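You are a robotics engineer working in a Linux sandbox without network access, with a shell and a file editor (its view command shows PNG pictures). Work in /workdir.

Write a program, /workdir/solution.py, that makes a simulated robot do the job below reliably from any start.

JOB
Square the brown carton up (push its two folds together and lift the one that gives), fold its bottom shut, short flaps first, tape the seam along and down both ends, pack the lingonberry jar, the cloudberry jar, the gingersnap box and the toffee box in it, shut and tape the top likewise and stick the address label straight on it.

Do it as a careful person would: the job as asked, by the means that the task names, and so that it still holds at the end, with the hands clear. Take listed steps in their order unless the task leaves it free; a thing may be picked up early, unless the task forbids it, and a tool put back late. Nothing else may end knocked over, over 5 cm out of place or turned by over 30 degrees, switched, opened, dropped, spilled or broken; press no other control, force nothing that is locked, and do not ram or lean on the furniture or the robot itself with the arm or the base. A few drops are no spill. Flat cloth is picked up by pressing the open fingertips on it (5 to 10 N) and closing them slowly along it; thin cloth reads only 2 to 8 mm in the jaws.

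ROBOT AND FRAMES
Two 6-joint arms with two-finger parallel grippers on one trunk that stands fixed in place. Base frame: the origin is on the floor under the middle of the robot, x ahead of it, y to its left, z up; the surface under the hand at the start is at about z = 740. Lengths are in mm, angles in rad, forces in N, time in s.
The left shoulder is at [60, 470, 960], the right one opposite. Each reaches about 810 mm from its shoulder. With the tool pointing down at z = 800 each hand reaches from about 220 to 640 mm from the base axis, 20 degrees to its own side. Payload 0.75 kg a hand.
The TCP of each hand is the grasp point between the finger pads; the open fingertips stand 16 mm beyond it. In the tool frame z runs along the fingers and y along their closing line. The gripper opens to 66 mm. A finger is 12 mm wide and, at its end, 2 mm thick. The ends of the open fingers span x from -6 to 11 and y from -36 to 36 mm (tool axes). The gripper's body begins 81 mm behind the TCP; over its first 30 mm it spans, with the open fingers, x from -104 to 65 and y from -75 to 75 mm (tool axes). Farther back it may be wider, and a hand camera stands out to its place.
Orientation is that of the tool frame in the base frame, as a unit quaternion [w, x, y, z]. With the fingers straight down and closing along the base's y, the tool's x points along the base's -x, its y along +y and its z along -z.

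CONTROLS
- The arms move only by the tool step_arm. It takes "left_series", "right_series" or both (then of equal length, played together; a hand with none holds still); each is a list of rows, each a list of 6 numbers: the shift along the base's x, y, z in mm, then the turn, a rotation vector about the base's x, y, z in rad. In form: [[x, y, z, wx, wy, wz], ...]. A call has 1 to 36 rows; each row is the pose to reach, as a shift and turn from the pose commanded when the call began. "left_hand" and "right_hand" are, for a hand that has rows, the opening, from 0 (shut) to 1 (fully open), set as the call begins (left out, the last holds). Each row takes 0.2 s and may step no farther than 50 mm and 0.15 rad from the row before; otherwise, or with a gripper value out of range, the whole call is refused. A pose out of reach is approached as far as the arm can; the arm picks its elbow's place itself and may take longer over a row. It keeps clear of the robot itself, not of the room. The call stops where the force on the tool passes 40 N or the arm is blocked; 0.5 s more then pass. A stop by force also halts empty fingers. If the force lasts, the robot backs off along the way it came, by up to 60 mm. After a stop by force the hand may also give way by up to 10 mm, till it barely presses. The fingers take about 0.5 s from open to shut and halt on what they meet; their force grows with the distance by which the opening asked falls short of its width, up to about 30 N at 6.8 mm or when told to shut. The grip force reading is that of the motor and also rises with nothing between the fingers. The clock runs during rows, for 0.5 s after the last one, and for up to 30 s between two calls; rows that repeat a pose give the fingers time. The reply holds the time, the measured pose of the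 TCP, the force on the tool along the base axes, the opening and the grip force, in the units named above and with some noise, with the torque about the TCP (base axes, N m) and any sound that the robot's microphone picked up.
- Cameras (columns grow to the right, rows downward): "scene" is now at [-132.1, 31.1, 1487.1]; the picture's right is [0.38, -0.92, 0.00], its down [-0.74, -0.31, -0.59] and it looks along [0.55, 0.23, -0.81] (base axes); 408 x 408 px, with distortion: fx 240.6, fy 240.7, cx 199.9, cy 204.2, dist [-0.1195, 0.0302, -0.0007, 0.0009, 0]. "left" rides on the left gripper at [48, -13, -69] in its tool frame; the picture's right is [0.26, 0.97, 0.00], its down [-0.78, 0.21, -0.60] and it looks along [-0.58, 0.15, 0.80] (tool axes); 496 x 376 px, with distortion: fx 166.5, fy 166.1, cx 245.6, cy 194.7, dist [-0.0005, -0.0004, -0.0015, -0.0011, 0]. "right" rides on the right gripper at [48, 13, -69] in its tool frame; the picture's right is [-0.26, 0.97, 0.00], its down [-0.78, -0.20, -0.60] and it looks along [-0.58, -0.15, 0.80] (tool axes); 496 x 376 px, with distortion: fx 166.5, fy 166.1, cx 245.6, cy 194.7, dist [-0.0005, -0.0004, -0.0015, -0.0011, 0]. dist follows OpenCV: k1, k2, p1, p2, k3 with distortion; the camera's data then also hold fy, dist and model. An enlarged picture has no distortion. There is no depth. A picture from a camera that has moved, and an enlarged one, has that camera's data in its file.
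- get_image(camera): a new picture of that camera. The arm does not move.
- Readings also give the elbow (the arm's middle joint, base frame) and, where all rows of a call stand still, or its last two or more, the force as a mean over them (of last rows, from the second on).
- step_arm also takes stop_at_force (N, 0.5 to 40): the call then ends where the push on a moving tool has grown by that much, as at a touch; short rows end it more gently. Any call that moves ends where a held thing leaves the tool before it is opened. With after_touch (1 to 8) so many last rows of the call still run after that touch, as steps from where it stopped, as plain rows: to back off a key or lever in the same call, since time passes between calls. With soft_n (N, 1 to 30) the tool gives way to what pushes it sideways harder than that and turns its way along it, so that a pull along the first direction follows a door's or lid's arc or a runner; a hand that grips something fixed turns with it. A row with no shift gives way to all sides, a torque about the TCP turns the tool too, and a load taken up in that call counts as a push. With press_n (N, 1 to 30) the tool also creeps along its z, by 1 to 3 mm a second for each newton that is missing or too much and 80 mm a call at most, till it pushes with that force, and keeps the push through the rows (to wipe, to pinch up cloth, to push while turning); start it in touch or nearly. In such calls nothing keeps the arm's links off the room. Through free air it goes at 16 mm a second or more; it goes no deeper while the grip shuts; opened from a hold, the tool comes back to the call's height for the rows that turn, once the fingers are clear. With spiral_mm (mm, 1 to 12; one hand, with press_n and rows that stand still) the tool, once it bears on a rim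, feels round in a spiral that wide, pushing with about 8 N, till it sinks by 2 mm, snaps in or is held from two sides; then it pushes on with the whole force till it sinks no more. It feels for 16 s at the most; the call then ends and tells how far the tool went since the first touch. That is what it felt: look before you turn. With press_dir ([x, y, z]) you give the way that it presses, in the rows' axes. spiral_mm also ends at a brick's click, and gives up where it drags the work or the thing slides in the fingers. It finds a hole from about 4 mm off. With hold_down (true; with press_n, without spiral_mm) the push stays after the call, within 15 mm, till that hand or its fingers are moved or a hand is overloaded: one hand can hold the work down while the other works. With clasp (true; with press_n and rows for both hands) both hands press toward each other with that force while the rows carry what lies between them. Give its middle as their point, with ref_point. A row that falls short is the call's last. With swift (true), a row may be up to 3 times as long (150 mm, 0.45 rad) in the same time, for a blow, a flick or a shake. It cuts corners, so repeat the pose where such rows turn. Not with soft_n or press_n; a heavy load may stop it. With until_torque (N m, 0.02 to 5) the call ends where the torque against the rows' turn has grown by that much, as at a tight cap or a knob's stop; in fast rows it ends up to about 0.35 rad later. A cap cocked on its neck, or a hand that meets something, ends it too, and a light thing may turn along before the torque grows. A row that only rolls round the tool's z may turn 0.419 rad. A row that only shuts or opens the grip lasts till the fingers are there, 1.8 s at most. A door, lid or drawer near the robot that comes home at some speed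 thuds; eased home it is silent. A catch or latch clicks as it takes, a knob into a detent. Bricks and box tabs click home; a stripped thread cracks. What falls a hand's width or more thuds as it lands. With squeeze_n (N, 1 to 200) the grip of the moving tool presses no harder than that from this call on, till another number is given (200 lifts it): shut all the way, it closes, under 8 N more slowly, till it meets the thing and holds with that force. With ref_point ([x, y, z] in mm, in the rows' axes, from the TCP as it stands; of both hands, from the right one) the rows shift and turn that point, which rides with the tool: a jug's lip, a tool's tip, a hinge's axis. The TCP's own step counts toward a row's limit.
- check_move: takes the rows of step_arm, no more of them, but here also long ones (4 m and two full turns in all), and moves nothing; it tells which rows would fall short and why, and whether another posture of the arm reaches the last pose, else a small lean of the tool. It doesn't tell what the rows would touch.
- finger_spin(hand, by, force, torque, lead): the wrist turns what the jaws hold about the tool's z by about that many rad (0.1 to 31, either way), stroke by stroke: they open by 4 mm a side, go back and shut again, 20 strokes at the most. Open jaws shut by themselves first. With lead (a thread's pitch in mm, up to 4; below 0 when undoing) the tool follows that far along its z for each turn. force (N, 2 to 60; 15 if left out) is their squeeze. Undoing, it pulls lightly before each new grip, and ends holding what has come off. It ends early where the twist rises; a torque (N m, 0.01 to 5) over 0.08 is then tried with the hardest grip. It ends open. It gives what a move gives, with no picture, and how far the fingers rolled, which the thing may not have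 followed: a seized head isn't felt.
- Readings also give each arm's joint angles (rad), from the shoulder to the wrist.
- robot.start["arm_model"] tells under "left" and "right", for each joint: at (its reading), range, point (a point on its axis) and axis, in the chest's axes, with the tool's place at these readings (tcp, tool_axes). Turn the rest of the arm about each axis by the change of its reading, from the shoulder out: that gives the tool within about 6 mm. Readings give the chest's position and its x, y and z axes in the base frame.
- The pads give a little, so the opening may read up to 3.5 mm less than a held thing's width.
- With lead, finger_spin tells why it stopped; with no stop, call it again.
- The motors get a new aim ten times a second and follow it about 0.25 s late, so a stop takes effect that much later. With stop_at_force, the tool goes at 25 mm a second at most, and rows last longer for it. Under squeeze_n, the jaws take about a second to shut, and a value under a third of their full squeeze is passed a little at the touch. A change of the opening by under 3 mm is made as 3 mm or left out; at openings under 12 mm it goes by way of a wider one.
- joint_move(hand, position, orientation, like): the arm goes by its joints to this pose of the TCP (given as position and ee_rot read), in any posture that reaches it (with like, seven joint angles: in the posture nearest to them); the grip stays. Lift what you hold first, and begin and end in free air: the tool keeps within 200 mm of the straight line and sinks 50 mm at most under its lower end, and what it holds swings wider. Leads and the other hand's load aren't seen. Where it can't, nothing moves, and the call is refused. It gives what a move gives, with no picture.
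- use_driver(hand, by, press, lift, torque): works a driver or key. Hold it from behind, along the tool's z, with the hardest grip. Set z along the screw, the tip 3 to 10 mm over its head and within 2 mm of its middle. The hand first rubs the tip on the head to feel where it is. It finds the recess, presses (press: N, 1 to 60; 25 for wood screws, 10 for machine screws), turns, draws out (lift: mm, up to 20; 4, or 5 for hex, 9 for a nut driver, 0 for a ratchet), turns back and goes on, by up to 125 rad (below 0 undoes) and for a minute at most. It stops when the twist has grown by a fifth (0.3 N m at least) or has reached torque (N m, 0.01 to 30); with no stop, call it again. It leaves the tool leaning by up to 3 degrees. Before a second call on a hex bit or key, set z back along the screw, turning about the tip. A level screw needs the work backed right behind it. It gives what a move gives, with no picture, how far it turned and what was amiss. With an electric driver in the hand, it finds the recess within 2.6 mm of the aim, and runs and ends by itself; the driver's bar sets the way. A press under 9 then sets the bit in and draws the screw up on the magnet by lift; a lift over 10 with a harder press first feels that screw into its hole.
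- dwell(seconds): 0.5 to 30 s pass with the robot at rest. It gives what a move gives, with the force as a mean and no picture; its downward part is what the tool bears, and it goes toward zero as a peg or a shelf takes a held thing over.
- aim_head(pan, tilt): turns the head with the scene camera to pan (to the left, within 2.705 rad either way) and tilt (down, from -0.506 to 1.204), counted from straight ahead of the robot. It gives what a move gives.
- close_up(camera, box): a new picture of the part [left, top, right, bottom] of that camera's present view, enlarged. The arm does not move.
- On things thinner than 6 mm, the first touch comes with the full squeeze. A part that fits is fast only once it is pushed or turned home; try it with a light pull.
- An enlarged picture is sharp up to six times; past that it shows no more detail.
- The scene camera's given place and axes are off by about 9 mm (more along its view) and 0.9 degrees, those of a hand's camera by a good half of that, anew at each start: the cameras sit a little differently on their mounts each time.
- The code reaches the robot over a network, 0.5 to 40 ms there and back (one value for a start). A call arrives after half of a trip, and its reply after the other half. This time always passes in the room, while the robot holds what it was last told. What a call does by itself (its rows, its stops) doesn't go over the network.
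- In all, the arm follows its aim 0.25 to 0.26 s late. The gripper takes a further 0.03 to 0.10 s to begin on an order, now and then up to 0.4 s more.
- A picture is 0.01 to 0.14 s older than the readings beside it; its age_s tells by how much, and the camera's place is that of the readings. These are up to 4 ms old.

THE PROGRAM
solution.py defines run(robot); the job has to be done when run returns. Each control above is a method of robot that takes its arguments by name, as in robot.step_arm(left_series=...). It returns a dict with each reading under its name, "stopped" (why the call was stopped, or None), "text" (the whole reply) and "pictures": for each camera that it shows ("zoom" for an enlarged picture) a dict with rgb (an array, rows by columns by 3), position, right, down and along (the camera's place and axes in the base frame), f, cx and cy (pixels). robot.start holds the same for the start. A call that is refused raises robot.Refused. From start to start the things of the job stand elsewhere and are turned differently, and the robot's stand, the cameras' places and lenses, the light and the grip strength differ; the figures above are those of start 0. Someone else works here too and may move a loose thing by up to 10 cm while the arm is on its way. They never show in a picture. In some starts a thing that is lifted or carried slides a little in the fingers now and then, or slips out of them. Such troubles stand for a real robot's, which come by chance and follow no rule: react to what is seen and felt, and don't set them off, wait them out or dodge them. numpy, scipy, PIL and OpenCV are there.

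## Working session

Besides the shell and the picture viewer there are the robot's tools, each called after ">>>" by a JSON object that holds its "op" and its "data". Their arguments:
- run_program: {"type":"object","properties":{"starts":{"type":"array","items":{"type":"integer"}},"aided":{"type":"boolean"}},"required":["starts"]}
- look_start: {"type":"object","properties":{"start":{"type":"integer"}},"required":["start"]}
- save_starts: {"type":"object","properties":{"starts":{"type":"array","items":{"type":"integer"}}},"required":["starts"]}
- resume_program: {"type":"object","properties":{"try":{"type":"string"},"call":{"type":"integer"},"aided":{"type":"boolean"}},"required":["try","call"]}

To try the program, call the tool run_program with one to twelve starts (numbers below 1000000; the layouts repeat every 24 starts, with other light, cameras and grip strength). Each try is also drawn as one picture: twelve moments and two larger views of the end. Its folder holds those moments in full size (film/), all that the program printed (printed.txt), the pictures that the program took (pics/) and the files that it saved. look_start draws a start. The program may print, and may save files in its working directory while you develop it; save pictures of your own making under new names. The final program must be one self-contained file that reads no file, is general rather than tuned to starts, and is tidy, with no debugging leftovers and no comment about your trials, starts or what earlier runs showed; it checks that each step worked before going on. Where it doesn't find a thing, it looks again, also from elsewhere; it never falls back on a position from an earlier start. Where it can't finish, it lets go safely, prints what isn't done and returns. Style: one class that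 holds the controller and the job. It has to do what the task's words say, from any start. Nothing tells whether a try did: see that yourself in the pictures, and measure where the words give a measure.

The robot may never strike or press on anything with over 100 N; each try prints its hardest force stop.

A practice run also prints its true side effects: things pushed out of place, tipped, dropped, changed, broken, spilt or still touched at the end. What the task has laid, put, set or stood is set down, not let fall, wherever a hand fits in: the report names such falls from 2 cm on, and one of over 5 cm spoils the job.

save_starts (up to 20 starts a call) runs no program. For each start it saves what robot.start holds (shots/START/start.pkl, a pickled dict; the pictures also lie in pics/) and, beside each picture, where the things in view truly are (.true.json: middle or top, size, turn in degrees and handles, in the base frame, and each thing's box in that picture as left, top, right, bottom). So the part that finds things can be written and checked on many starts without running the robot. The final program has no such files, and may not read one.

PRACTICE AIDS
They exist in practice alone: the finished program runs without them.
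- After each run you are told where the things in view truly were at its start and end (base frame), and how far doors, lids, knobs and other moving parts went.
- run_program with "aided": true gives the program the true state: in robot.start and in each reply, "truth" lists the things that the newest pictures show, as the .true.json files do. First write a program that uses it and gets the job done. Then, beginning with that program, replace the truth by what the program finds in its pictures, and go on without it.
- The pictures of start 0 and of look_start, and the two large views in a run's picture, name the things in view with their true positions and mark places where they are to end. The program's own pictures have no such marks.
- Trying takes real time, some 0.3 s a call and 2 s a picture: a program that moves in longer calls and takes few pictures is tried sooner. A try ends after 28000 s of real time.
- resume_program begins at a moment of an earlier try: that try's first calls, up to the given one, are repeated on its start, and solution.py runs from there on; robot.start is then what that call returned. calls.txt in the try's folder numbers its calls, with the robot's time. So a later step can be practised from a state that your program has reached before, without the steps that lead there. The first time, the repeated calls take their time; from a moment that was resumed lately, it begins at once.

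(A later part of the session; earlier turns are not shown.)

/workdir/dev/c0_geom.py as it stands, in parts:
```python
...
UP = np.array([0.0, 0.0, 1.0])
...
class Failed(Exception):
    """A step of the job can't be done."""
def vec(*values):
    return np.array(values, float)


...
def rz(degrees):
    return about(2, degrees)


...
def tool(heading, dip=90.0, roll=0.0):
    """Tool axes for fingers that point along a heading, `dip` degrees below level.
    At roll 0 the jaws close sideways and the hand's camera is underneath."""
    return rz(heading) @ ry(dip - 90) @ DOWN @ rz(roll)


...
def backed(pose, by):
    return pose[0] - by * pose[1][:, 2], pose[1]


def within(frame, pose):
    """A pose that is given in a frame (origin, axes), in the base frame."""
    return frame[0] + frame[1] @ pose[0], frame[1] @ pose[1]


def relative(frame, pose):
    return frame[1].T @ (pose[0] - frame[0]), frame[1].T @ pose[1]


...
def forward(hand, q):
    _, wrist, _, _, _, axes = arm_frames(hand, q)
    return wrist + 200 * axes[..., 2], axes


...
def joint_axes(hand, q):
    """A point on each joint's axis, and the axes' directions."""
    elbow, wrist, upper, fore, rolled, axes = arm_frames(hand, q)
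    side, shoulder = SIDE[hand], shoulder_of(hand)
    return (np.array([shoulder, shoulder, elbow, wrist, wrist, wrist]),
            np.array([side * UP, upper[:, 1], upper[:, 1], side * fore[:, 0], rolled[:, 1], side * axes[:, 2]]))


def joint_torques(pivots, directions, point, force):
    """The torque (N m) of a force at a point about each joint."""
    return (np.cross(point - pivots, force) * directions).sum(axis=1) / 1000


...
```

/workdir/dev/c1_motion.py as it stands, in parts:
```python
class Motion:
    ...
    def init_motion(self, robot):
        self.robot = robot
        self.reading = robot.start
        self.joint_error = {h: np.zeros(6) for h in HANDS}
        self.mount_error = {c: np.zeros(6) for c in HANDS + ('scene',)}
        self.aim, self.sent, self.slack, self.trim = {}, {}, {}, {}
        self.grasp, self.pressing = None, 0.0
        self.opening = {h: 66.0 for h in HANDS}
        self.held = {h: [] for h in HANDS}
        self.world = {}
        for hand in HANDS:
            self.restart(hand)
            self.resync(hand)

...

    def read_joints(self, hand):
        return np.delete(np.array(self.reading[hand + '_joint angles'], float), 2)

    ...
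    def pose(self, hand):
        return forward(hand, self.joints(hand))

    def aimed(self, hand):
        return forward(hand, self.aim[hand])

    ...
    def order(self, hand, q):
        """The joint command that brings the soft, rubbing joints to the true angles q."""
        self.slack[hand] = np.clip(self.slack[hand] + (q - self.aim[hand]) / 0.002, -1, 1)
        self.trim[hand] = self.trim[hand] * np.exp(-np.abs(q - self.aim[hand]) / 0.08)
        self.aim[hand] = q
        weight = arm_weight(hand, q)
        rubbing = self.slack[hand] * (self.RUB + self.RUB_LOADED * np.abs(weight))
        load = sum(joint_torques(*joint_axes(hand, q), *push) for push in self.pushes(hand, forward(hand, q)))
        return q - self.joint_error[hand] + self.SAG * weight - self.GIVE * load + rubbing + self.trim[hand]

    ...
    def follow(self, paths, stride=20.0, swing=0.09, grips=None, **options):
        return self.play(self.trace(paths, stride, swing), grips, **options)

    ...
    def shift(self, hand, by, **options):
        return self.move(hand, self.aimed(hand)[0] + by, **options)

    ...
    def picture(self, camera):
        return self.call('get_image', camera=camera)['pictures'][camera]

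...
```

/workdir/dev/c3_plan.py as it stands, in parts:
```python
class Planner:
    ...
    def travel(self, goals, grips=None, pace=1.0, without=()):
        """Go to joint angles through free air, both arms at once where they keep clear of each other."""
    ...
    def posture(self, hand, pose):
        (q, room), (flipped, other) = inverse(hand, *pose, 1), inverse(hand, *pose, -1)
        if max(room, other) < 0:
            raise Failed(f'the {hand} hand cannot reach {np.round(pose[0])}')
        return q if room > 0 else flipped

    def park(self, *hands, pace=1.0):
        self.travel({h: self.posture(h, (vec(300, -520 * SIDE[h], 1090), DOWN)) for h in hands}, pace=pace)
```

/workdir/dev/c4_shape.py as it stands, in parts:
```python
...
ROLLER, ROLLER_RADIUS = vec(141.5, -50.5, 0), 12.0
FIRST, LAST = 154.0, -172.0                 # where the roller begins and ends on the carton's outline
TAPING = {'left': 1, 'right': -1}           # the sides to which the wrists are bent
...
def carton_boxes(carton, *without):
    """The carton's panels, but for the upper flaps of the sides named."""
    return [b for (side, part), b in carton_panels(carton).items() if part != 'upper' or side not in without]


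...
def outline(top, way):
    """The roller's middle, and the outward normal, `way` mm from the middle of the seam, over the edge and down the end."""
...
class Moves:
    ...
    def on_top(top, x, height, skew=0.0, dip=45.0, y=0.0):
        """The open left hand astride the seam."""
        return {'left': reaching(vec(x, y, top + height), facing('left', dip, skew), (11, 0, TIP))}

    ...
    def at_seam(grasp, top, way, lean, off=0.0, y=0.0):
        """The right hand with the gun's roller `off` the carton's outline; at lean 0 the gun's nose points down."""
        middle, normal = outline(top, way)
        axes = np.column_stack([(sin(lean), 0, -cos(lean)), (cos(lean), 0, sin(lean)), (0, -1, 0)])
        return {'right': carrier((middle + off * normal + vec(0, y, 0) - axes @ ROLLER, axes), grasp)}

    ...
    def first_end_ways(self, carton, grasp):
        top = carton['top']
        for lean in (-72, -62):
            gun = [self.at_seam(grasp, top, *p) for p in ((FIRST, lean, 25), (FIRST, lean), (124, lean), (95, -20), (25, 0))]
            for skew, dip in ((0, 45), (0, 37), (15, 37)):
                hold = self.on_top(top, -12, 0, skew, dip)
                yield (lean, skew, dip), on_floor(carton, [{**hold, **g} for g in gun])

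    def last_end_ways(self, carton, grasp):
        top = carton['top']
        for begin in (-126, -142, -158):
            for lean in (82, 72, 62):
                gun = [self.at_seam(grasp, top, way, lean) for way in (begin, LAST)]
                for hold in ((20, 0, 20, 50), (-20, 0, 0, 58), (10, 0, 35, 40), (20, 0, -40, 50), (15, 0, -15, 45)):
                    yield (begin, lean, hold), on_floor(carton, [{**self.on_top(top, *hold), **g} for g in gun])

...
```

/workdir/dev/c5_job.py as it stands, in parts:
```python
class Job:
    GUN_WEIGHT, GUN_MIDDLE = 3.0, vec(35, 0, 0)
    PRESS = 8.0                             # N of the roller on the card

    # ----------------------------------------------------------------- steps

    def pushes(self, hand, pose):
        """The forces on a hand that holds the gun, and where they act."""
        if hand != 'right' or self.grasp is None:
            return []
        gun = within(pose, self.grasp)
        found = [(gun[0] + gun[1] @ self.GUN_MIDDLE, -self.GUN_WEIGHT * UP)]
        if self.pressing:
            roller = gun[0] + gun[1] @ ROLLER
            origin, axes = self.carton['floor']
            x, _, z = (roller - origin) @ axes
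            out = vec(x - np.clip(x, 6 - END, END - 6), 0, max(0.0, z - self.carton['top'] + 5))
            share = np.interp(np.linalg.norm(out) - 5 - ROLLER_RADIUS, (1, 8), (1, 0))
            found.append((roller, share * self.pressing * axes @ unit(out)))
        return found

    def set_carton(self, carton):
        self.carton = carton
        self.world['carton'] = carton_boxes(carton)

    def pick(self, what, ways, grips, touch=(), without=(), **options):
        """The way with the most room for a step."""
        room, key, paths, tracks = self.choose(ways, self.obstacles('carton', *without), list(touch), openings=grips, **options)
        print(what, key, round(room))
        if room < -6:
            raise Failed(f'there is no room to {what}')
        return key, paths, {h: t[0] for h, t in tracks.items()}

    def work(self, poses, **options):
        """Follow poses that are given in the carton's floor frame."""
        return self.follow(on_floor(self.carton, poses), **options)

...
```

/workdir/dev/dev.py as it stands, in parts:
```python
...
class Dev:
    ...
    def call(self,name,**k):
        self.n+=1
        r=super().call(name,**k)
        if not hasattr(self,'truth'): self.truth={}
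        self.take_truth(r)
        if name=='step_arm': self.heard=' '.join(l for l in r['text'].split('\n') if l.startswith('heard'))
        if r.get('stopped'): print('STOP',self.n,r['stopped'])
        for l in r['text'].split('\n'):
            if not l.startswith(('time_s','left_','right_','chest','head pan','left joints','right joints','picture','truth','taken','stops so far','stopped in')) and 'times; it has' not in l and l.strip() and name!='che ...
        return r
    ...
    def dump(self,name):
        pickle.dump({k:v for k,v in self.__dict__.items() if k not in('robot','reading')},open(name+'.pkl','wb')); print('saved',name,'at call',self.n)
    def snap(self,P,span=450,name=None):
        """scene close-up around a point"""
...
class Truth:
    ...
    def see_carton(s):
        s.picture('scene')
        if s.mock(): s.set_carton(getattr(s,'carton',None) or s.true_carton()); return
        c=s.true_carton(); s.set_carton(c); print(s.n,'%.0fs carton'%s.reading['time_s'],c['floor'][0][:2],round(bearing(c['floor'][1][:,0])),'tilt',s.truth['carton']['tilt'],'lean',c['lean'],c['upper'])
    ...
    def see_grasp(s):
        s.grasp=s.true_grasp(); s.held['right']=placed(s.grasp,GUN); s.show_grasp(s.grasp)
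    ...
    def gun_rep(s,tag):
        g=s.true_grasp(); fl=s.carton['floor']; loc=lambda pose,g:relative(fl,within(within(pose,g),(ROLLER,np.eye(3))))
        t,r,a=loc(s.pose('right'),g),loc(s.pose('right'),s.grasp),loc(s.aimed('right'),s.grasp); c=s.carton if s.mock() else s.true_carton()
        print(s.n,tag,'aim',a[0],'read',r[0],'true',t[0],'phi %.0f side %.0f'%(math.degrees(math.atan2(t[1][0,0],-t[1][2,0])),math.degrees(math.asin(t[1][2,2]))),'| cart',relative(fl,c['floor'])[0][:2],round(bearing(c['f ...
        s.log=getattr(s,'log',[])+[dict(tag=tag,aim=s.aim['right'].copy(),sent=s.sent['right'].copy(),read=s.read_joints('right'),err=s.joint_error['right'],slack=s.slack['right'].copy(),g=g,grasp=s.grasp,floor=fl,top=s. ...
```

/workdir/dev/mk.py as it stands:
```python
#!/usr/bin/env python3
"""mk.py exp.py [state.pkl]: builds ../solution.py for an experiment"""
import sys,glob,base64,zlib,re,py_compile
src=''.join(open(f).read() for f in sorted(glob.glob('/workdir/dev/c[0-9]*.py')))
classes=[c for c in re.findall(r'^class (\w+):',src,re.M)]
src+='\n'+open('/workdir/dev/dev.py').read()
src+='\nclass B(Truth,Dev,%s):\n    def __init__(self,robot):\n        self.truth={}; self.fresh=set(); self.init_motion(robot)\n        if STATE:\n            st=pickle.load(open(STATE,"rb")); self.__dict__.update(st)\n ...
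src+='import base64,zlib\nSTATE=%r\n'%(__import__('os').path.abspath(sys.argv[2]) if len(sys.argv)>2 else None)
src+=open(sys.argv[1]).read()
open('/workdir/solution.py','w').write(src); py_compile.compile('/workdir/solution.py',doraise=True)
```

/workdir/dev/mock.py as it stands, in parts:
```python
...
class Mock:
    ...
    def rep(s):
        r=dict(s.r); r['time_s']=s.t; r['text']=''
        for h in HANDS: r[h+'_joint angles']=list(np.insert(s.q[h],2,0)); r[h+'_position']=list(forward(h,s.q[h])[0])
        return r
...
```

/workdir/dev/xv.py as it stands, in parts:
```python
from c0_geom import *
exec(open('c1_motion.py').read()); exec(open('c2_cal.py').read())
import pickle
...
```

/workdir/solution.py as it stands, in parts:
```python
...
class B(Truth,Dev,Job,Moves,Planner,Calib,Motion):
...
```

```bash
cd /workdir/dev; python3 - <<'E'
s=open('c5_job.py').read()
i=s.index("    def pushes"); j=s.index("    def set_carton")
s=s[:i]+s[j:]
s=s.replace("""    GUN_WEIGHT, GUN_MIDDLE = 3.0, vec(35, 0, 0)
    PRESS = 8.0                             # N of the roller on the card

""","")
s+='''
    def roller(self):
        """The roller's middle in the carton's floor frame, as the arm's readings have it."""
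        return relative(self.carton['floor'], within(within(self.pose('right'), self.grasp), (ROLLER, np.eye(3))))[0]

    def guide(self, *stations, **options):
        """Take the roller through stations (way, lean, off), and note how far it strays from the seam."""
        self.work([self.at_seam(self.grasp, self.carton['top'], *s, y=self.steer) for s in stations], **options)
        self.steer = np.clip(self.steer - 0.8 * self.roller()[1], -16, 16)

    def stick(self, way, lean):
        """Press the roller on till the tape is heard to take; gives the depth of the push."""
        self.guide((way, lean, 8), stride=10, rest=1)
        middle, normal = outline(self.carton['top'], way)
        for off in np.arange(0, -30, -3):
            self.guide((way, lean, off), stride=3, rest=1)
            push = (self.roller() - middle) @ normal - off
            print('   stick', off, round(push, 1), self.heard())
            if 'rip' in self.heard() or push > 16:
                return off - 2
        raise Failed('the tape does not take')

    def hold_down(self, x, skew, dip, clear):
        top = self.carton['top']
        above = backed(within(self.carton['floor'], self.on_top(top, x, clear, skew, dip)['left']), 25)
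        self.travel({'left': self.posture('left', above)}, {'left': 66})
        self.work([self.on_top(top, x, z, skew, dip) for z in (clear, -24)], stride=9)

    def let_go(self):
        self.shift('left', 36 * UP, stride=9)
        self.follow({'left': [backed(self.aimed('left'), 50)]})

    def tape(self):
        shut = {**self.carton, 'upper': np.full(4, 90.0)}
        grips = {'left': 66, 'right': 22}
        (lean, skew, dip), _, starts = self.pick('tape the right end', self.first_end_ways(shut, self.grasp), grips,
                                                 carton_boxes(shut), bends=TAPING)
        self.travel({'right': starts['right']}, pace=0.6)
        self.hold_down(-12, skew, dip, 45)
        self.see_carton()
        self.see_grasp()
        self.steer = 0.0
        off = self.stick(FIRST, lean); self.gun_rep('stuck')
        self.guide((122, lean, off), stride=6); self.gun_rep('wall')
        self.guide((122, lean, 12), (110, 0.7 * lean, 18), (90, -15, 18), stride=8); self.gun_rep('over')
        off = self.stick(90, -15); self.gun_rep('top')
        for way in (60, 25):
            self.guide((way, 0, off), stride=8); self.gun_rep('way')
        self.snap(within(shut['floor'],(vec(50,0,shut['top']),np.eye(3)))[0],400,'mid'); self.dump('mid')
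        self.let_go()
        self.set_carton({**self.carton, 'upper': np.full(4, 90.0)})
        self.park('left')
        for way in (-15, -55, -92):
            self.guide((way, 15, off), stride=8); self.gun_rep('way')
        self.see_carton()
        (begin, lean, (x, _, skew, dip)), _, _ = self.pick('tape the left end', self.last_end_ways(self.carton, self.grasp), grips,
                                                           carton_boxes(self.carton), bends=TAPING, enough=16)
        self.guide((-108, 20, off / 2), (-124, 30, 10), stride=5); self.gun_rep('past')
        self.guide((-124, lean, 14), (begin, lean, 14), stride=10); self.gun_rep('hover')
        self.hold_down(x, skew, dip, 12); self.gun_rep('held'); self.dump('held')
        off = self.stick(begin, lean); self.gun_rep('stuck')
        self.guide((LAST, lean, off), stride=6); self.gun_rep('down')
        self.guide((LAST, lean, 16), stride=5)
        self.let_go()
        self.park('left')
        self.shift('right', 120 * UP, stride=10); self.gun_rep('up')
'''
open('c5_job.py','w').write(s)
s=open('c1_motion.py').read()
s=s.replace("""        load = sum(joint_torques(*joint_axes(hand, q), *push) for push in self.pushes(hand, forward(hand, q)))
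""","""        load = 0.0
        if hand == 'right' and self.grasp is not None:
            load = joint_torques(*joint_axes(hand, q), within(forward(hand, q), self.grasp)[0], -3.0 * UP)
""").replace("self.grasp, self.pressing = None, 0.0","self.grasp = None")
s=s.replace("    def read_joints(self","""    def heard(self):
        return ' '.join(line for line in self.reading['text'].splitlines() if line.startswith('heard'))

    def read_joints(self""")
open('c1_motion.py','w').write(s)
s=open('dev.py').read().replace(",press=s.pressing","").replace("        if name=='step_arm': self.heard=' '.join(l for l in r['text'].split('\\n') if l.startswith('heard'))\n","")
s=s.replace('''self.__dict__.items() if k not in('robot','reading')}''','''self.__dict__.items() if k not in('robot','reading','heard')}''')
open('dev.py','w').write(s)
s=open('mk.py').read().replace('self.__dict__.update(st)','st.pop("heard",0); self.__dict__.update(st)'); open('mk.py','w').write(s)
s=open('mock.py').read().replace("r['text']=''","r['text']='heard: rip'"); open('mock.py','w').write(s)
E
cat > e36.py <<'E'
def run(robot):
    b=B(robot); b.see_carton(); top=b.carton['top']; W=lambda *p:within(b.carton['floor'],(vec(*p),np.eye(3)))[0]
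    b.shift('right',rz(-81)@vec(15,0,0)); b.tape()
    b.work([b.at_seam(b.grasp,top,60,10,90)]); b.snap(W(0,0,top),350,'end'); b.dump('end')
    b.travel({'left':b.posture('left',(W(-190,0,190),b.carton["floor"][1]@tool(0,50,0)))}); cv2.imwrite('s999.png',b.picture('left')['rgb'][...,::-1])
E
python3 mk.py e36.py ready49.pkl && python3 mock.py 8 v 2>&1 | grep -v "aim\|>>"
```

```text
tape the right end (-72, 0, 45) 23
111  grasp: roller [179.5  32.5  -4. ] turn [0. 0. 0.] q [ -7.  22. 153. -17. -88.  73.] w 65.9
   stick 0 -0.4 heard: rip
   stick 0 6.0 heard: rip
saved mid at call 127
tape the left end (-158, 62, (20, 0, 20, 50)) 14
saved held at call 144
   stick 0 1.4 heard: rip
saved end at call 157
 mock ok, 76 s
```

```bash
cd /workdir; ls; ls dev; wc -l dev/c*.py dev/dev.py dev/mk.py dev/mock.py; cat dev/e36.py; cat dev/mk.py; cat dev/sn.sh
```

```text
__pycache__
dev
pics
runs
shots
solution.py
start0
007_start20.pkl
007_start8.pkl
a.txt
b.txt
c0_geom.py
c1_motion.py
c2_cal.py
c3_plan.py
c4_shape.py
c5_job.py
cal.py
cal8.pkl
dev.py
drag16.pkl
e1.py
e10.py
e11.py
e12.py
e13.py
e14.py
e15.py
e16.py
e17.py
e18.py
e19.py
e2.py
e20.py
e21.py
e22.py
e23.py
e24.py
e25.py
e26.py
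e27.py
e28.py
e29.py
e3.py
e30.py
e31.py
e32.py
e33.py
e34.py
e35.py
e36.py
e4.py
e5.py
e7.py
e8.py
e9.py
fit.py
folded49.pkl
fr.py
grip13.pkl
hold36.pkl
hover37.pkl
lay.py
lib.py
mk.py
mk.sh
mock.py
mont.py
old
p1.py
p2.py
p3.py
p4.py
p5.py
pre41.pkl
ready49.pkl
sf32.pkl
sf35.pkl
sn.sh
sq24.pkl
st32.pkl
sv.py
t1.py
t2.py
t3.py
t4.py
t80.pkl
taped40.pkl
tools.py
top37.pkl
vert13.pkl
wt.py
xv.py
  264 dev/c0_geom.py
  179 dev/c1_motion.py
  129 dev/c2_cal.py
  179 dev/c3_plan.py
  234 dev/c4_shape.py
  143 dev/c5_job.py
   60 dev/cal.py
  126 dev/dev.py
   10 dev/mk.py
   49 dev/mock.py
 1373 total
def run(robot):
    b=B(robot); b.see_carton(); top=b.carton['top']; W=lambda *p:within(b.carton['floor'],(vec(*p),np.eye(3)))[0]
    b.shift('right',rz(-81)@vec(15,0,0)); b.tape()
    b.work([b.at_seam(b.grasp,top,60,10,90)]); b.snap(W(0,0,top),350,'end'); b.dump('end')
    b.travel({'left':b.posture('left',(W(-190,0,190),b.carton["floor"][1]@tool(0,50,0)))}); cv2.imwrite('s999.png',b.picture('left')['rgb'][...,::-1])
#!/usr/bin/env python3
"""mk.py exp.py [state.pkl]: builds ../solution.py for an experiment"""
import sys,glob,base64,zlib,re,py_compile
src=''.join(open(f).read() for f in sorted(glob.glob('/workdir/dev/c[0-9]*.py')))
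classes=[c for c in re.findall(r'^class (\w+):',src,re.M)]
src+='\n'+open('/workdir/dev/dev.py').read()
src+='\nclass B(Truth,Dev,%s):\n    def __init__(self,robot):\n        self.truth={}; self.fresh=set(); self.init_motion(robot)\n        if STATE:\n            st=pickle.load(open(STATE,"rb")); st.pop("heard",0); self.__dict__.update(st)\n            if "aim" not in st: [(self.restart(h),self.resync(h)) for h in HANDS]\n        self.take_truth(robot.start)\n'%','.join(classes[::-1])
src+='import base64,zlib\nSTATE=%r\n'%(__import__('os').path.abspath(sys.argv[2]) if len(sys.argv)>2 else None)
src+=open(sys.argv[1]).read()
open('/workdir/solution.py','w').write(src); py_compile.compile('/workdir/solution.py',doraise=True)
#!/bin/bash
# sn.sh [run]: montage of the snaps of the last run
python3 /workdir/dev/mont.py ${1:-L} ${2:-4} ${3:-400} 's[0-9]*.png'
```

```bash
cd /workdir/dev; cat c0_geom.py c1_motion.py
```

```text
import math

import cv2
import numpy as np
from scipy.optimize import least_squares
from scipy.spatial.transform import Rotation

HANDS = ('left', 'right')
SIDE = {'left': -1, 'right': 1}
OTHER = {'left': 'right', 'right': 'left'}
TABLE = 740.0
ITEMS = ('gingersnap box', 'toffee box', 'lingonberry jar', 'cloudberry jar')
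UP = np.array([0.0, 0.0, 1.0])
DOWN = np.diag([-1.0, 1.0, -1.0])
FLANGE = np.array([[0.0, 0.0, 1.0], [0.0, 1.0, 0.0], [-1.0, 0.0, 0.0]])
JOINT_RANGE = np.array([[-3.054, 3.054], [-1.815, 1.221], [0.035, 3.106],
                        [-3.054, 3.054], [-1.832, 2.199], [-3.054, 3.054]])
TIP = 16.0                                  # fingertips beyond the TCP


class Failed(Exception):
    """A step of the job can't be done."""


def vec(*values):
    return np.array(values, float)


def unit(v):
    return np.asarray(v, float) / np.linalg.norm(v)


def turn(rotvec):
    return cv2.Rodrigues(np.asarray(rotvec, float))[0]


def turn_of(matrix):
    return Rotation.from_matrix(matrix).as_rotvec()


def about(axis, degrees):
    """Rotation matrices about a coordinate axis, for one angle or many."""
    angle = np.radians(degrees)
    i, j = (axis + 1) % 3, (axis + 2) % 3
    m = np.zeros(np.shape(angle) + (3, 3))
    m[..., axis, axis] = 1
    m[..., i, i] = m[..., j, j] = np.cos(angle)
    m[..., j, i] = np.sin(angle)
    m[..., i, j] = -m[..., j, i]
    return m


def rx(degrees):
    return about(0, degrees)


def ry(degrees):
    return about(1, degrees)


def rz(degrees):
    return about(2, degrees)


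def cos(degrees):
    return math.cos(math.radians(degrees))


def sin(degrees):
    return math.sin(math.radians(degrees))


def bearing(v):
    return math.degrees(math.atan2(v[1], v[0]))


def wrap(degrees, period=360.0):
    return (degrees + period / 2) % period - period / 2


def tool(heading, dip=90.0, roll=0.0):
    """Tool axes for fingers that point along a heading, `dip` degrees below level.
    At roll 0 the jaws close sideways and the hand's camera is underneath."""
    return rz(heading) @ ry(dip - 90) @ DOWN @ rz(roll)


def reaching(point, axes, spot):
    """The tool pose that puts its `spot` (tool axes) at a point."""
    return point - axes @ np.asarray(spot, float), axes


def raised(pose, by):
    return pose[0] + by * UP, pose[1]


def backed(pose, by):
    return pose[0] - by * pose[1][:, 2], pose[1]


def within(frame, pose):
    """A pose that is given in a frame (origin, axes), in the base frame."""
    return frame[0] + frame[1] @ pose[0], frame[1] @ pose[1]


def relative(frame, pose):
    return frame[1].T @ (pose[0] - frame[0]), frame[1].T @ pose[1]


def carrier(thing, grasp):
    """The tool pose that brings a held thing, which lies at `grasp` in the tool's frame, to a pose."""
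    axes = thing[1] @ grasp[1].T
    return thing[0] - axes @ grasp[0], axes


def shoulder_of(hand):
    return vec(60, -470 * SIDE[hand], 960)


def arm_frames(hand, q):
    """Elbow, wrist, the axes of upper arm, forearm and rolled forearm, and the tool's axes."""
    a, side = np.degrees(q), SIDE[hand]
    upper = rz(side * a[..., 0]) @ ry(a[..., 1])
    fore = upper @ ry(a[..., 2] - 90)
    rolled = fore @ rx(side * a[..., 3])
    elbow = shoulder_of(hand) + upper @ vec(60, 0, 300)
    return elbow, elbow + 300 * fore[..., 0], upper, fore, rolled, rolled @ ry(a[..., 4]) @ rx(side * a[..., 5]) @ FLANGE


def forward(hand, q):
    _, wrist, _, _, _, axes = arm_frames(hand, q)
    return wrist + 200 * axes[..., 2], axes


def inverse(hand, position, axes, bend):
    """Joint angles for tool poses, with the wrist bent to the side `bend`, and how far (in mm) they are from a limit."""
    w = position - 200 * axes[..., 2] - shoulder_of(hand)
    upper, crank, length = math.hypot(60, 300), math.atan2(60, 300), np.linalg.norm(w, axis=-1)
    span = np.clip(length, 50, upper + 299.9)
    yaw = np.arctan2(w[..., 1], w[..., 0])
    q2 = (np.arctan2(np.hypot(w[..., 0], w[..., 1]), w[..., 2]) - crank
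          - np.arccos((upper**2 + span**2 - 9e4) / (2 * upper * span)))
    q3 = math.pi + crank - np.arccos((upper**2 + 9e4 - span**2) / (600 * upper))
    m = np.swapaxes(rz(np.degrees(yaw)) @ ry(np.degrees(q2 + q3) - 90), -1, -2) @ axes @ FLANGE.T
    q = np.stack([SIDE[hand] * yaw, q2, q3, SIDE[hand] * np.arctan2(bend * m[..., 1, 0], -bend * m[..., 2, 0]),
                  bend * np.arccos(np.clip(m[..., 0, 0], -1, 1)),
                  SIDE[hand] * np.arctan2(bend * m[..., 0, 1], bend * m[..., 0, 2])], axis=-1)
    free = np.minimum(q - JOINT_RANGE[:, 0], JOINT_RANGE[:, 1] - q).min(axis=-1)
    return q, np.minimum(upper + 294 - length, 150 * np.minimum(free - 0.06, np.abs(q[..., 4]) - 0.1))


def subdivide(paths, stride, swing):
    """Poses along straight lines through each hand's poses, the hands in step: positions and axes."""
    length = max(len(p) for p in paths.values())
    lines = {}
    for hand, path in paths.items():
        path = list(path) + [path[-1]] * (length + (length == 1) - len(path))
        p, r = np.array([x[0] for x in path]), np.array([x[1] for x in path])
        lines[hand] = p, r, np.diff(p, axis=0), turn_of(r[1:] @ np.swapaxes(r[:-1], 1, 2))
    counts = np.max([np.maximum(np.linalg.norm(d, axis=1) / stride, np.linalg.norm(w, axis=1) / swing)
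                     for _, _, d, w in lines.values()], axis=0)
    counts = np.maximum(1, np.ceil(counts - 1e-6)).astype(int)
    leg = np.r_[0, np.repeat(np.arange(len(counts)), counts)]
    part = np.concatenate([[0]] + [np.arange(1, n + 1) / n for n in counts])[:, None]
    return {h: (p[leg] + d[leg] * part, Rotation.from_rotvec(w[leg] * part).as_matrix() @ r[leg])
            for h, (p, r, d, w) in lines.items()}


def joint_axes(hand, q):
    """A point on each joint's axis, and the axes' directions."""
    elbow, wrist, upper, fore, rolled, axes = arm_frames(hand, q)
    side, shoulder = SIDE[hand], shoulder_of(hand)
    return (np.array([shoulder, shoulder, elbow, wrist, wrist, wrist]),
            np.array([side * UP, upper[:, 1], upper[:, 1], side * fore[:, 0], rolled[:, 1], side * axes[:, 2]]))


def joint_torques(pivots, directions, point, force):
    """The torque (N m) of a force at a point about each joint."""
    return (np.cross(point - pivots, force) * directions).sum(axis=1) / 1000


def arm_weight(hand, q):
    pivots, directions = joint_axes(hand, q)
    shoulder, elbow, wrist = pivots[1:4]
    masses = ((0.8, shoulder + 0.7 * (elbow - shoulder), 1), (0.75, elbow + 0.6 * (wrist - elbow), 2),
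              (0.72, wrist + forward(hand, q)[1] @ vec(-8, 0, 90), 5))
    return sum(joint_torques(pivots, directions, at, -9.81 * mass * UP) * (np.arange(6) <= link) for mass, at, link in masses)


def block(low, high):
    """A box as its middle, axes and half sizes."""
    low, high = vec(*low), vec(*high)
    return (low + high) / 2, np.eye(3), np.abs(high - low) / 2


def placed(frame, boxes):
    return [(*within(frame, b), b[2]) for b in boxes]


def skin(boxes, step):
    """Points on the faces of boxes."""
    points = []
    for middle, axes, half in boxes:
        grid = np.stack(np.meshgrid(*[np.linspace(-1, 1, 2 + int(2 * h / step)) for h in half]), -1).reshape(-1, 3)
        points.append(middle + (grid[np.abs(grid).max(axis=1) > 0.999] * half) @ axes.T)
    return np.concatenate(points)


def gaps(points, boxes, far=60.0):
    """For each set of points its least distance from the boxes, below zero inside them."""
    least = np.full(len(points), far)
    low, high = points.min(axis=1), points.max(axis=1)
    for middle, axes, half in boxes:
        extent = np.abs(axes) @ half + far
        near = ((low < middle + extent) & (high > middle - extent)).all(axis=1)
        if near.any():
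            d = np.abs((points[near] - middle) @ axes) - half
            outside = np.maximum(d, 0)
            distance = np.sqrt(np.einsum('ijk,ijk->ij', outside, outside))
            distance += np.minimum(np.maximum(np.maximum(d[..., 0], d[..., 1]), d[..., 2]), 0)
            least[near] = np.minimum(least[near], distance.min(axis=1))
    return least


def project(view, points):
    p = np.atleast_2d(points) - view['position']
    depth = np.maximum(p @ view['along'], 1e-3)
    x, y = p @ view['right'] / depth, p @ view['down'] / depth
    if 'dist' in view:
        k1, k2, p1, p2, k3 = view['dist']
        r2 = np.minimum(x * x + y * y, 4.0)
        gain = 1 + r2 * (k1 + r2 * (k2 + r2 * k3))
        x, y = (x * gain + 2 * p1 * x * y + p2 * (r2 + 2 * x * x),
                y * gain + p1 * (r2 + 2 * y * y) + 2 * p2 * x * y)
    return np.column_stack([view['f'] * x + view['cx'], view.get('fy', view['f']) * y + view['cy']])


def rays(view, pixels):
    pixels = np.atleast_2d(np.asarray(pixels, float))
    n = (pixels - (view['cx'], view['cy'])) / (view['f'], view.get('fy', view['f']))
    if 'dist' in view:
        n = cv2.undistortPoints(n[:, None, :], np.eye(3), np.asarray(view['dist'], float))[:, 0, :]
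    d = n[:, :1] * view['right'] + n[:, 1:] * view['down'] + view['along']
    return d / np.linalg.norm(d, axis=1, keepdims=True)


def on_level(view, pixels, z):
    d = rays(view, pixels)
    return view['position'] + d * ((z - view['position'][2]) / d[:, 2])[:, None]


def displaced(view, position, rotation):
    """The same picture, taken from `position` by the camera turned by `rotation`."""
    return {**view, 'position': position, **{k: rotation @ view[k] for k in ('right', 'down', 'along')}}


def resample(view, origin, across, along, size):
    """The picture as it falls on a plane: pixel (u, v) shows origin + u * across + v * along."""
    u, v = np.meshgrid(np.arange(size[0]), np.arange(size[1]))
    points = origin + u.reshape(-1, 1) * across + v.reshape(-1, 1) * along
    pixels = np.clip(project(view, points), -50, 5000).astype(np.float32).reshape(size[1], size[0], 2)
    return cv2.remap(view['rgb'], pixels, None, cv2.INTER_LINEAR)



class Motion:
    SAG = vec(0, -3.3, -1.1, 0, 0, 0) / 1000              # rad for each N m of the arm's weight
    RUB = vec(2.2, 7.0, 7.5, 3.0, 3.0, 2.6) / 1000        # rad that a joint trails its command
    GIVE = vec(4, 4, 6, 37, 37, 60) / 1000                # rad for each N m of a load
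    RUB_LOADED = vec(0, 1.5, 0, 0, 0, 0) / 1000           # and more for each N m

    def init_motion(self, robot):
        self.robot = robot
        self.reading = robot.start
        self.joint_error = {h: np.zeros(6) for h in HANDS}
        self.mount_error = {c: np.zeros(6) for c in HANDS + ('scene',)}
        self.aim, self.sent, self.slack, self.trim = {}, {}, {}, {}
        self.grasp = None
        self.opening = {h: 66.0 for h in HANDS}
        self.held = {h: [] for h in HANDS}
        self.world = {}
        for hand in HANDS:
            self.restart(hand)
            self.resync(hand)

    # ------------------------------------------------------------------ arms

    def call(self, name, **arguments):
        reply = getattr(self.robot, name)(**arguments)
        if 'left_position' in reply:
            self.reading = reply
        return reply

    def heard(self):
        return ' '.join(line for line in self.reading['text'].splitlines() if line.startswith('heard'))

    def read_joints(self, hand):
        return np.delete(np.array(self.reading[hand + '_joint angles'], float), 2)

    def joints(self, hand):
        return self.read_joints(hand) + self.joint_error[hand]

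    def pose(self, hand):
        return forward(hand, self.joints(hand))

    def aimed(self, hand):
        return forward(hand, self.aim[hand])

    def width(self, hand):
        return self.reading[hand + '_gripper_width']

    def restart(self, hand):
        """Take the arm's present pose as the commanded one."""
        self.aim[hand] = self.joints(hand)
        self.sent[hand] = self.read_joints(hand)
        self.slack[hand] = np.zeros(6)
        self.trim[hand] = np.zeros(6)

    def resync(self, hand):
        """In free air: reckon the commanded pose anew from the reading."""
        self.aim[hand] = self.joints(hand)
        self.trim[hand] = np.zeros(6)
        self.sent[hand] = self.order(hand, self.aim[hand])

    def order(self, hand, q):
        """The joint command that brings the soft, rubbing joints to the true angles q."""
        self.slack[hand] = np.clip(self.slack[hand] + (q - self.aim[hand]) / 0.002, -1, 1)
        self.trim[hand] = self.trim[hand] * np.exp(-np.abs(q - self.aim[hand]) / 0.08)
        self.aim[hand] = q
        weight = arm_weight(hand, q)
        rubbing = self.slack[hand] * (self.RUB + self.RUB_LOADED * np.abs(weight))
        load = 0.0
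        if hand == 'right' and self.grasp is not None:
            load = joint_torques(*joint_axes(hand, q), within(forward(hand, q), self.grasp)[0], -3.0 * UP)
        return q - self.joint_error[hand] + self.SAG * weight - self.GIVE * load + rubbing + self.trim[hand]

    def send(self, orders, grips=None, **options):
        """Play lists of joint commands; says whether the arms went through without a stop."""
        hands = list(orders)
        self.opening.update(grips or {})
        last = {h: self.sent[h] for h in hands}
        rows = []
        for step in zip(*orders.values()):
            step = dict(zip(hands, step))
            parts = max(self.row_count(h, last[h], step[h]) for h in hands)
            rows += [{h: last[h] + (step[h] - last[h]) * (k + 1) / parts for h in hands} for k in range(parts)]
            last = step
        while rows:
            series = {h: [] for h in hands}
            begin = {h: forward(h, self.sent[h]) for h in hands}
            count = 0
            for row in rows[:36]:
                poses = {h: forward(h, row[h]) for h in hands}
                turns = {h: turn_of(poses[h][1] @ begin[h][1].T) for h in hands}
                if max(np.linalg.norm(t) for t in turns.values()) > 2.8:
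                    break
                for h in hands:
                    series[h].append([float(v) for v in (*(poses[h][0] - begin[h][0]), *turns[h])])
                count += 1
            arguments = {h + '_series': series[h] for h in hands}
            arguments.update({h + '_hand': float(np.clip(w / 66.0, 0, 1)) for h, w in (grips or {}).items()})
            if self.call('step_arm', **arguments, **options)['stopped']:
                for h in hands:
                    self.restart(h)
                return False
            self.sent.update(rows[count - 1])
            rows = rows[count:]
        return True

    @staticmethod
    def row_count(hand, q0, q1):
        p, r = forward(hand, np.linspace(q0, q1, 7))
        turns = turn_of(r[1:] @ np.swapaxes(r[:-1], 1, 2))
        return max(1, math.ceil(6 * max(np.linalg.norm(np.diff(p, axis=0), axis=1).max() / 46,
                                        np.linalg.norm(turns, axis=1).max() / 0.138)))

    def play(self, tracks, grips=None, rest=0, **options):
        """Play lists of true joint angles, one list a hand; the shorter list waits at its end."""
        length = max(len(t) for t in tracks.values()) + rest
        orders = {h: [self.order(h, t[min(i, len(t) - 1)]) for i in range(length)] for h, t in tracks.items()}
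        return self.send(orders, grips, **options)

    def trace(self, paths, stride=20.0, swing=0.09):
        """Joint tracks along straight lines through poses (position, axes), the hands in step."""
        tracks = {}
        for hand, poses in subdivide({h: [self.aimed(h), *p] for h, p in paths.items()}, stride, swing).items():
            track, room = inverse(hand, *poses, np.sign(self.aim[hand][4]))
            if room[1:].min() < min(-5, room[0] - 1) or np.abs(np.diff(track, axis=0)).max() > 1.2:
                raise Failed(f'the {hand} hand cannot reach {np.round(paths[hand][-1][0])}')
            tracks[hand] = list(track[1:])
        return tracks

    def follow(self, paths, stride=20.0, swing=0.09, grips=None, **options):
        return self.play(self.trace(paths, stride, swing), grips, **options)

    def move(self, hand, position, axes=None, grip=None, **options):
        axes = self.aimed(hand)[1] if axes is None else axes
        return self.follow({hand: [(position, axes)]}, grips=None if grip is None else {hand: grip}, **options)

    def shift(self, hand, by, **options):
        return self.move(hand, self.aimed(hand)[0] + by, **options)

    def grip(self, grips, rows=3, **options):
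        return self.send({h: [self.sent[h]] * rows for h in grips}, grips, **options)

    def lag(self, hand):
        """How far the TCP is behind its aim."""
        return self.aimed(hand)[0] - self.pose(hand)[0]

    def settle(self, *hands, within=1.0):
        """In free air: take out what is left between aim and reading."""
        for _ in range(3):
            off = [h for h in hands if np.linalg.norm(self.lag(h)) > within
                   or np.abs(self.aim[h] - self.joints(h)).max() > 0.012 * within]
            if not off:
                return
            orders = {}
            for h in off:
                miss = self.aim[h] - self.joints(h)
                moving = np.abs(miss) > 0.0012
                self.trim[h] = self.trim[h] + np.where(moving, miss, 0)
                self.slack[h] = np.where(moving, np.sign(miss), self.slack[h])
                orders[h] = [self.order(h, self.aim[h])] * 2
            self.send(orders)

    # --------------------------------------------------------------- cameras

    def corrected(self, camera, picture, q=None, joint_error=None, mount=None):
        """A picture with its camera's true place."""
        mount = self.mount_error[camera] if mount is None else mount
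        if camera == 'scene':
            axes = np.column_stack([picture['right'], picture['down'], picture['along']])
            return displaced(picture, picture['position'] + axes @ mount[:3], axes @ turn(mount[3:]) @ axes.T)
        q = self.read_joints(camera) if q is None else q
        joint_error = self.joint_error[camera] if joint_error is None else joint_error
        (p0, r0), (p1, r1) = forward(camera, q), forward(camera, q + joint_error)
        return displaced(picture, p1 + r1 @ (r0.T @ (picture['position'] - p0) + mount[:3]), r1 @ turn(mount[3:]) @ r0.T)

    def picture(self, camera):
        return self.call('get_image', camera=camera)['pictures'][camera]

    def enlarged(self, camera, box):
        return self.call('close_up', camera=camera, box=[int(round(v)) for v in box])['pictures']['zoom']
```

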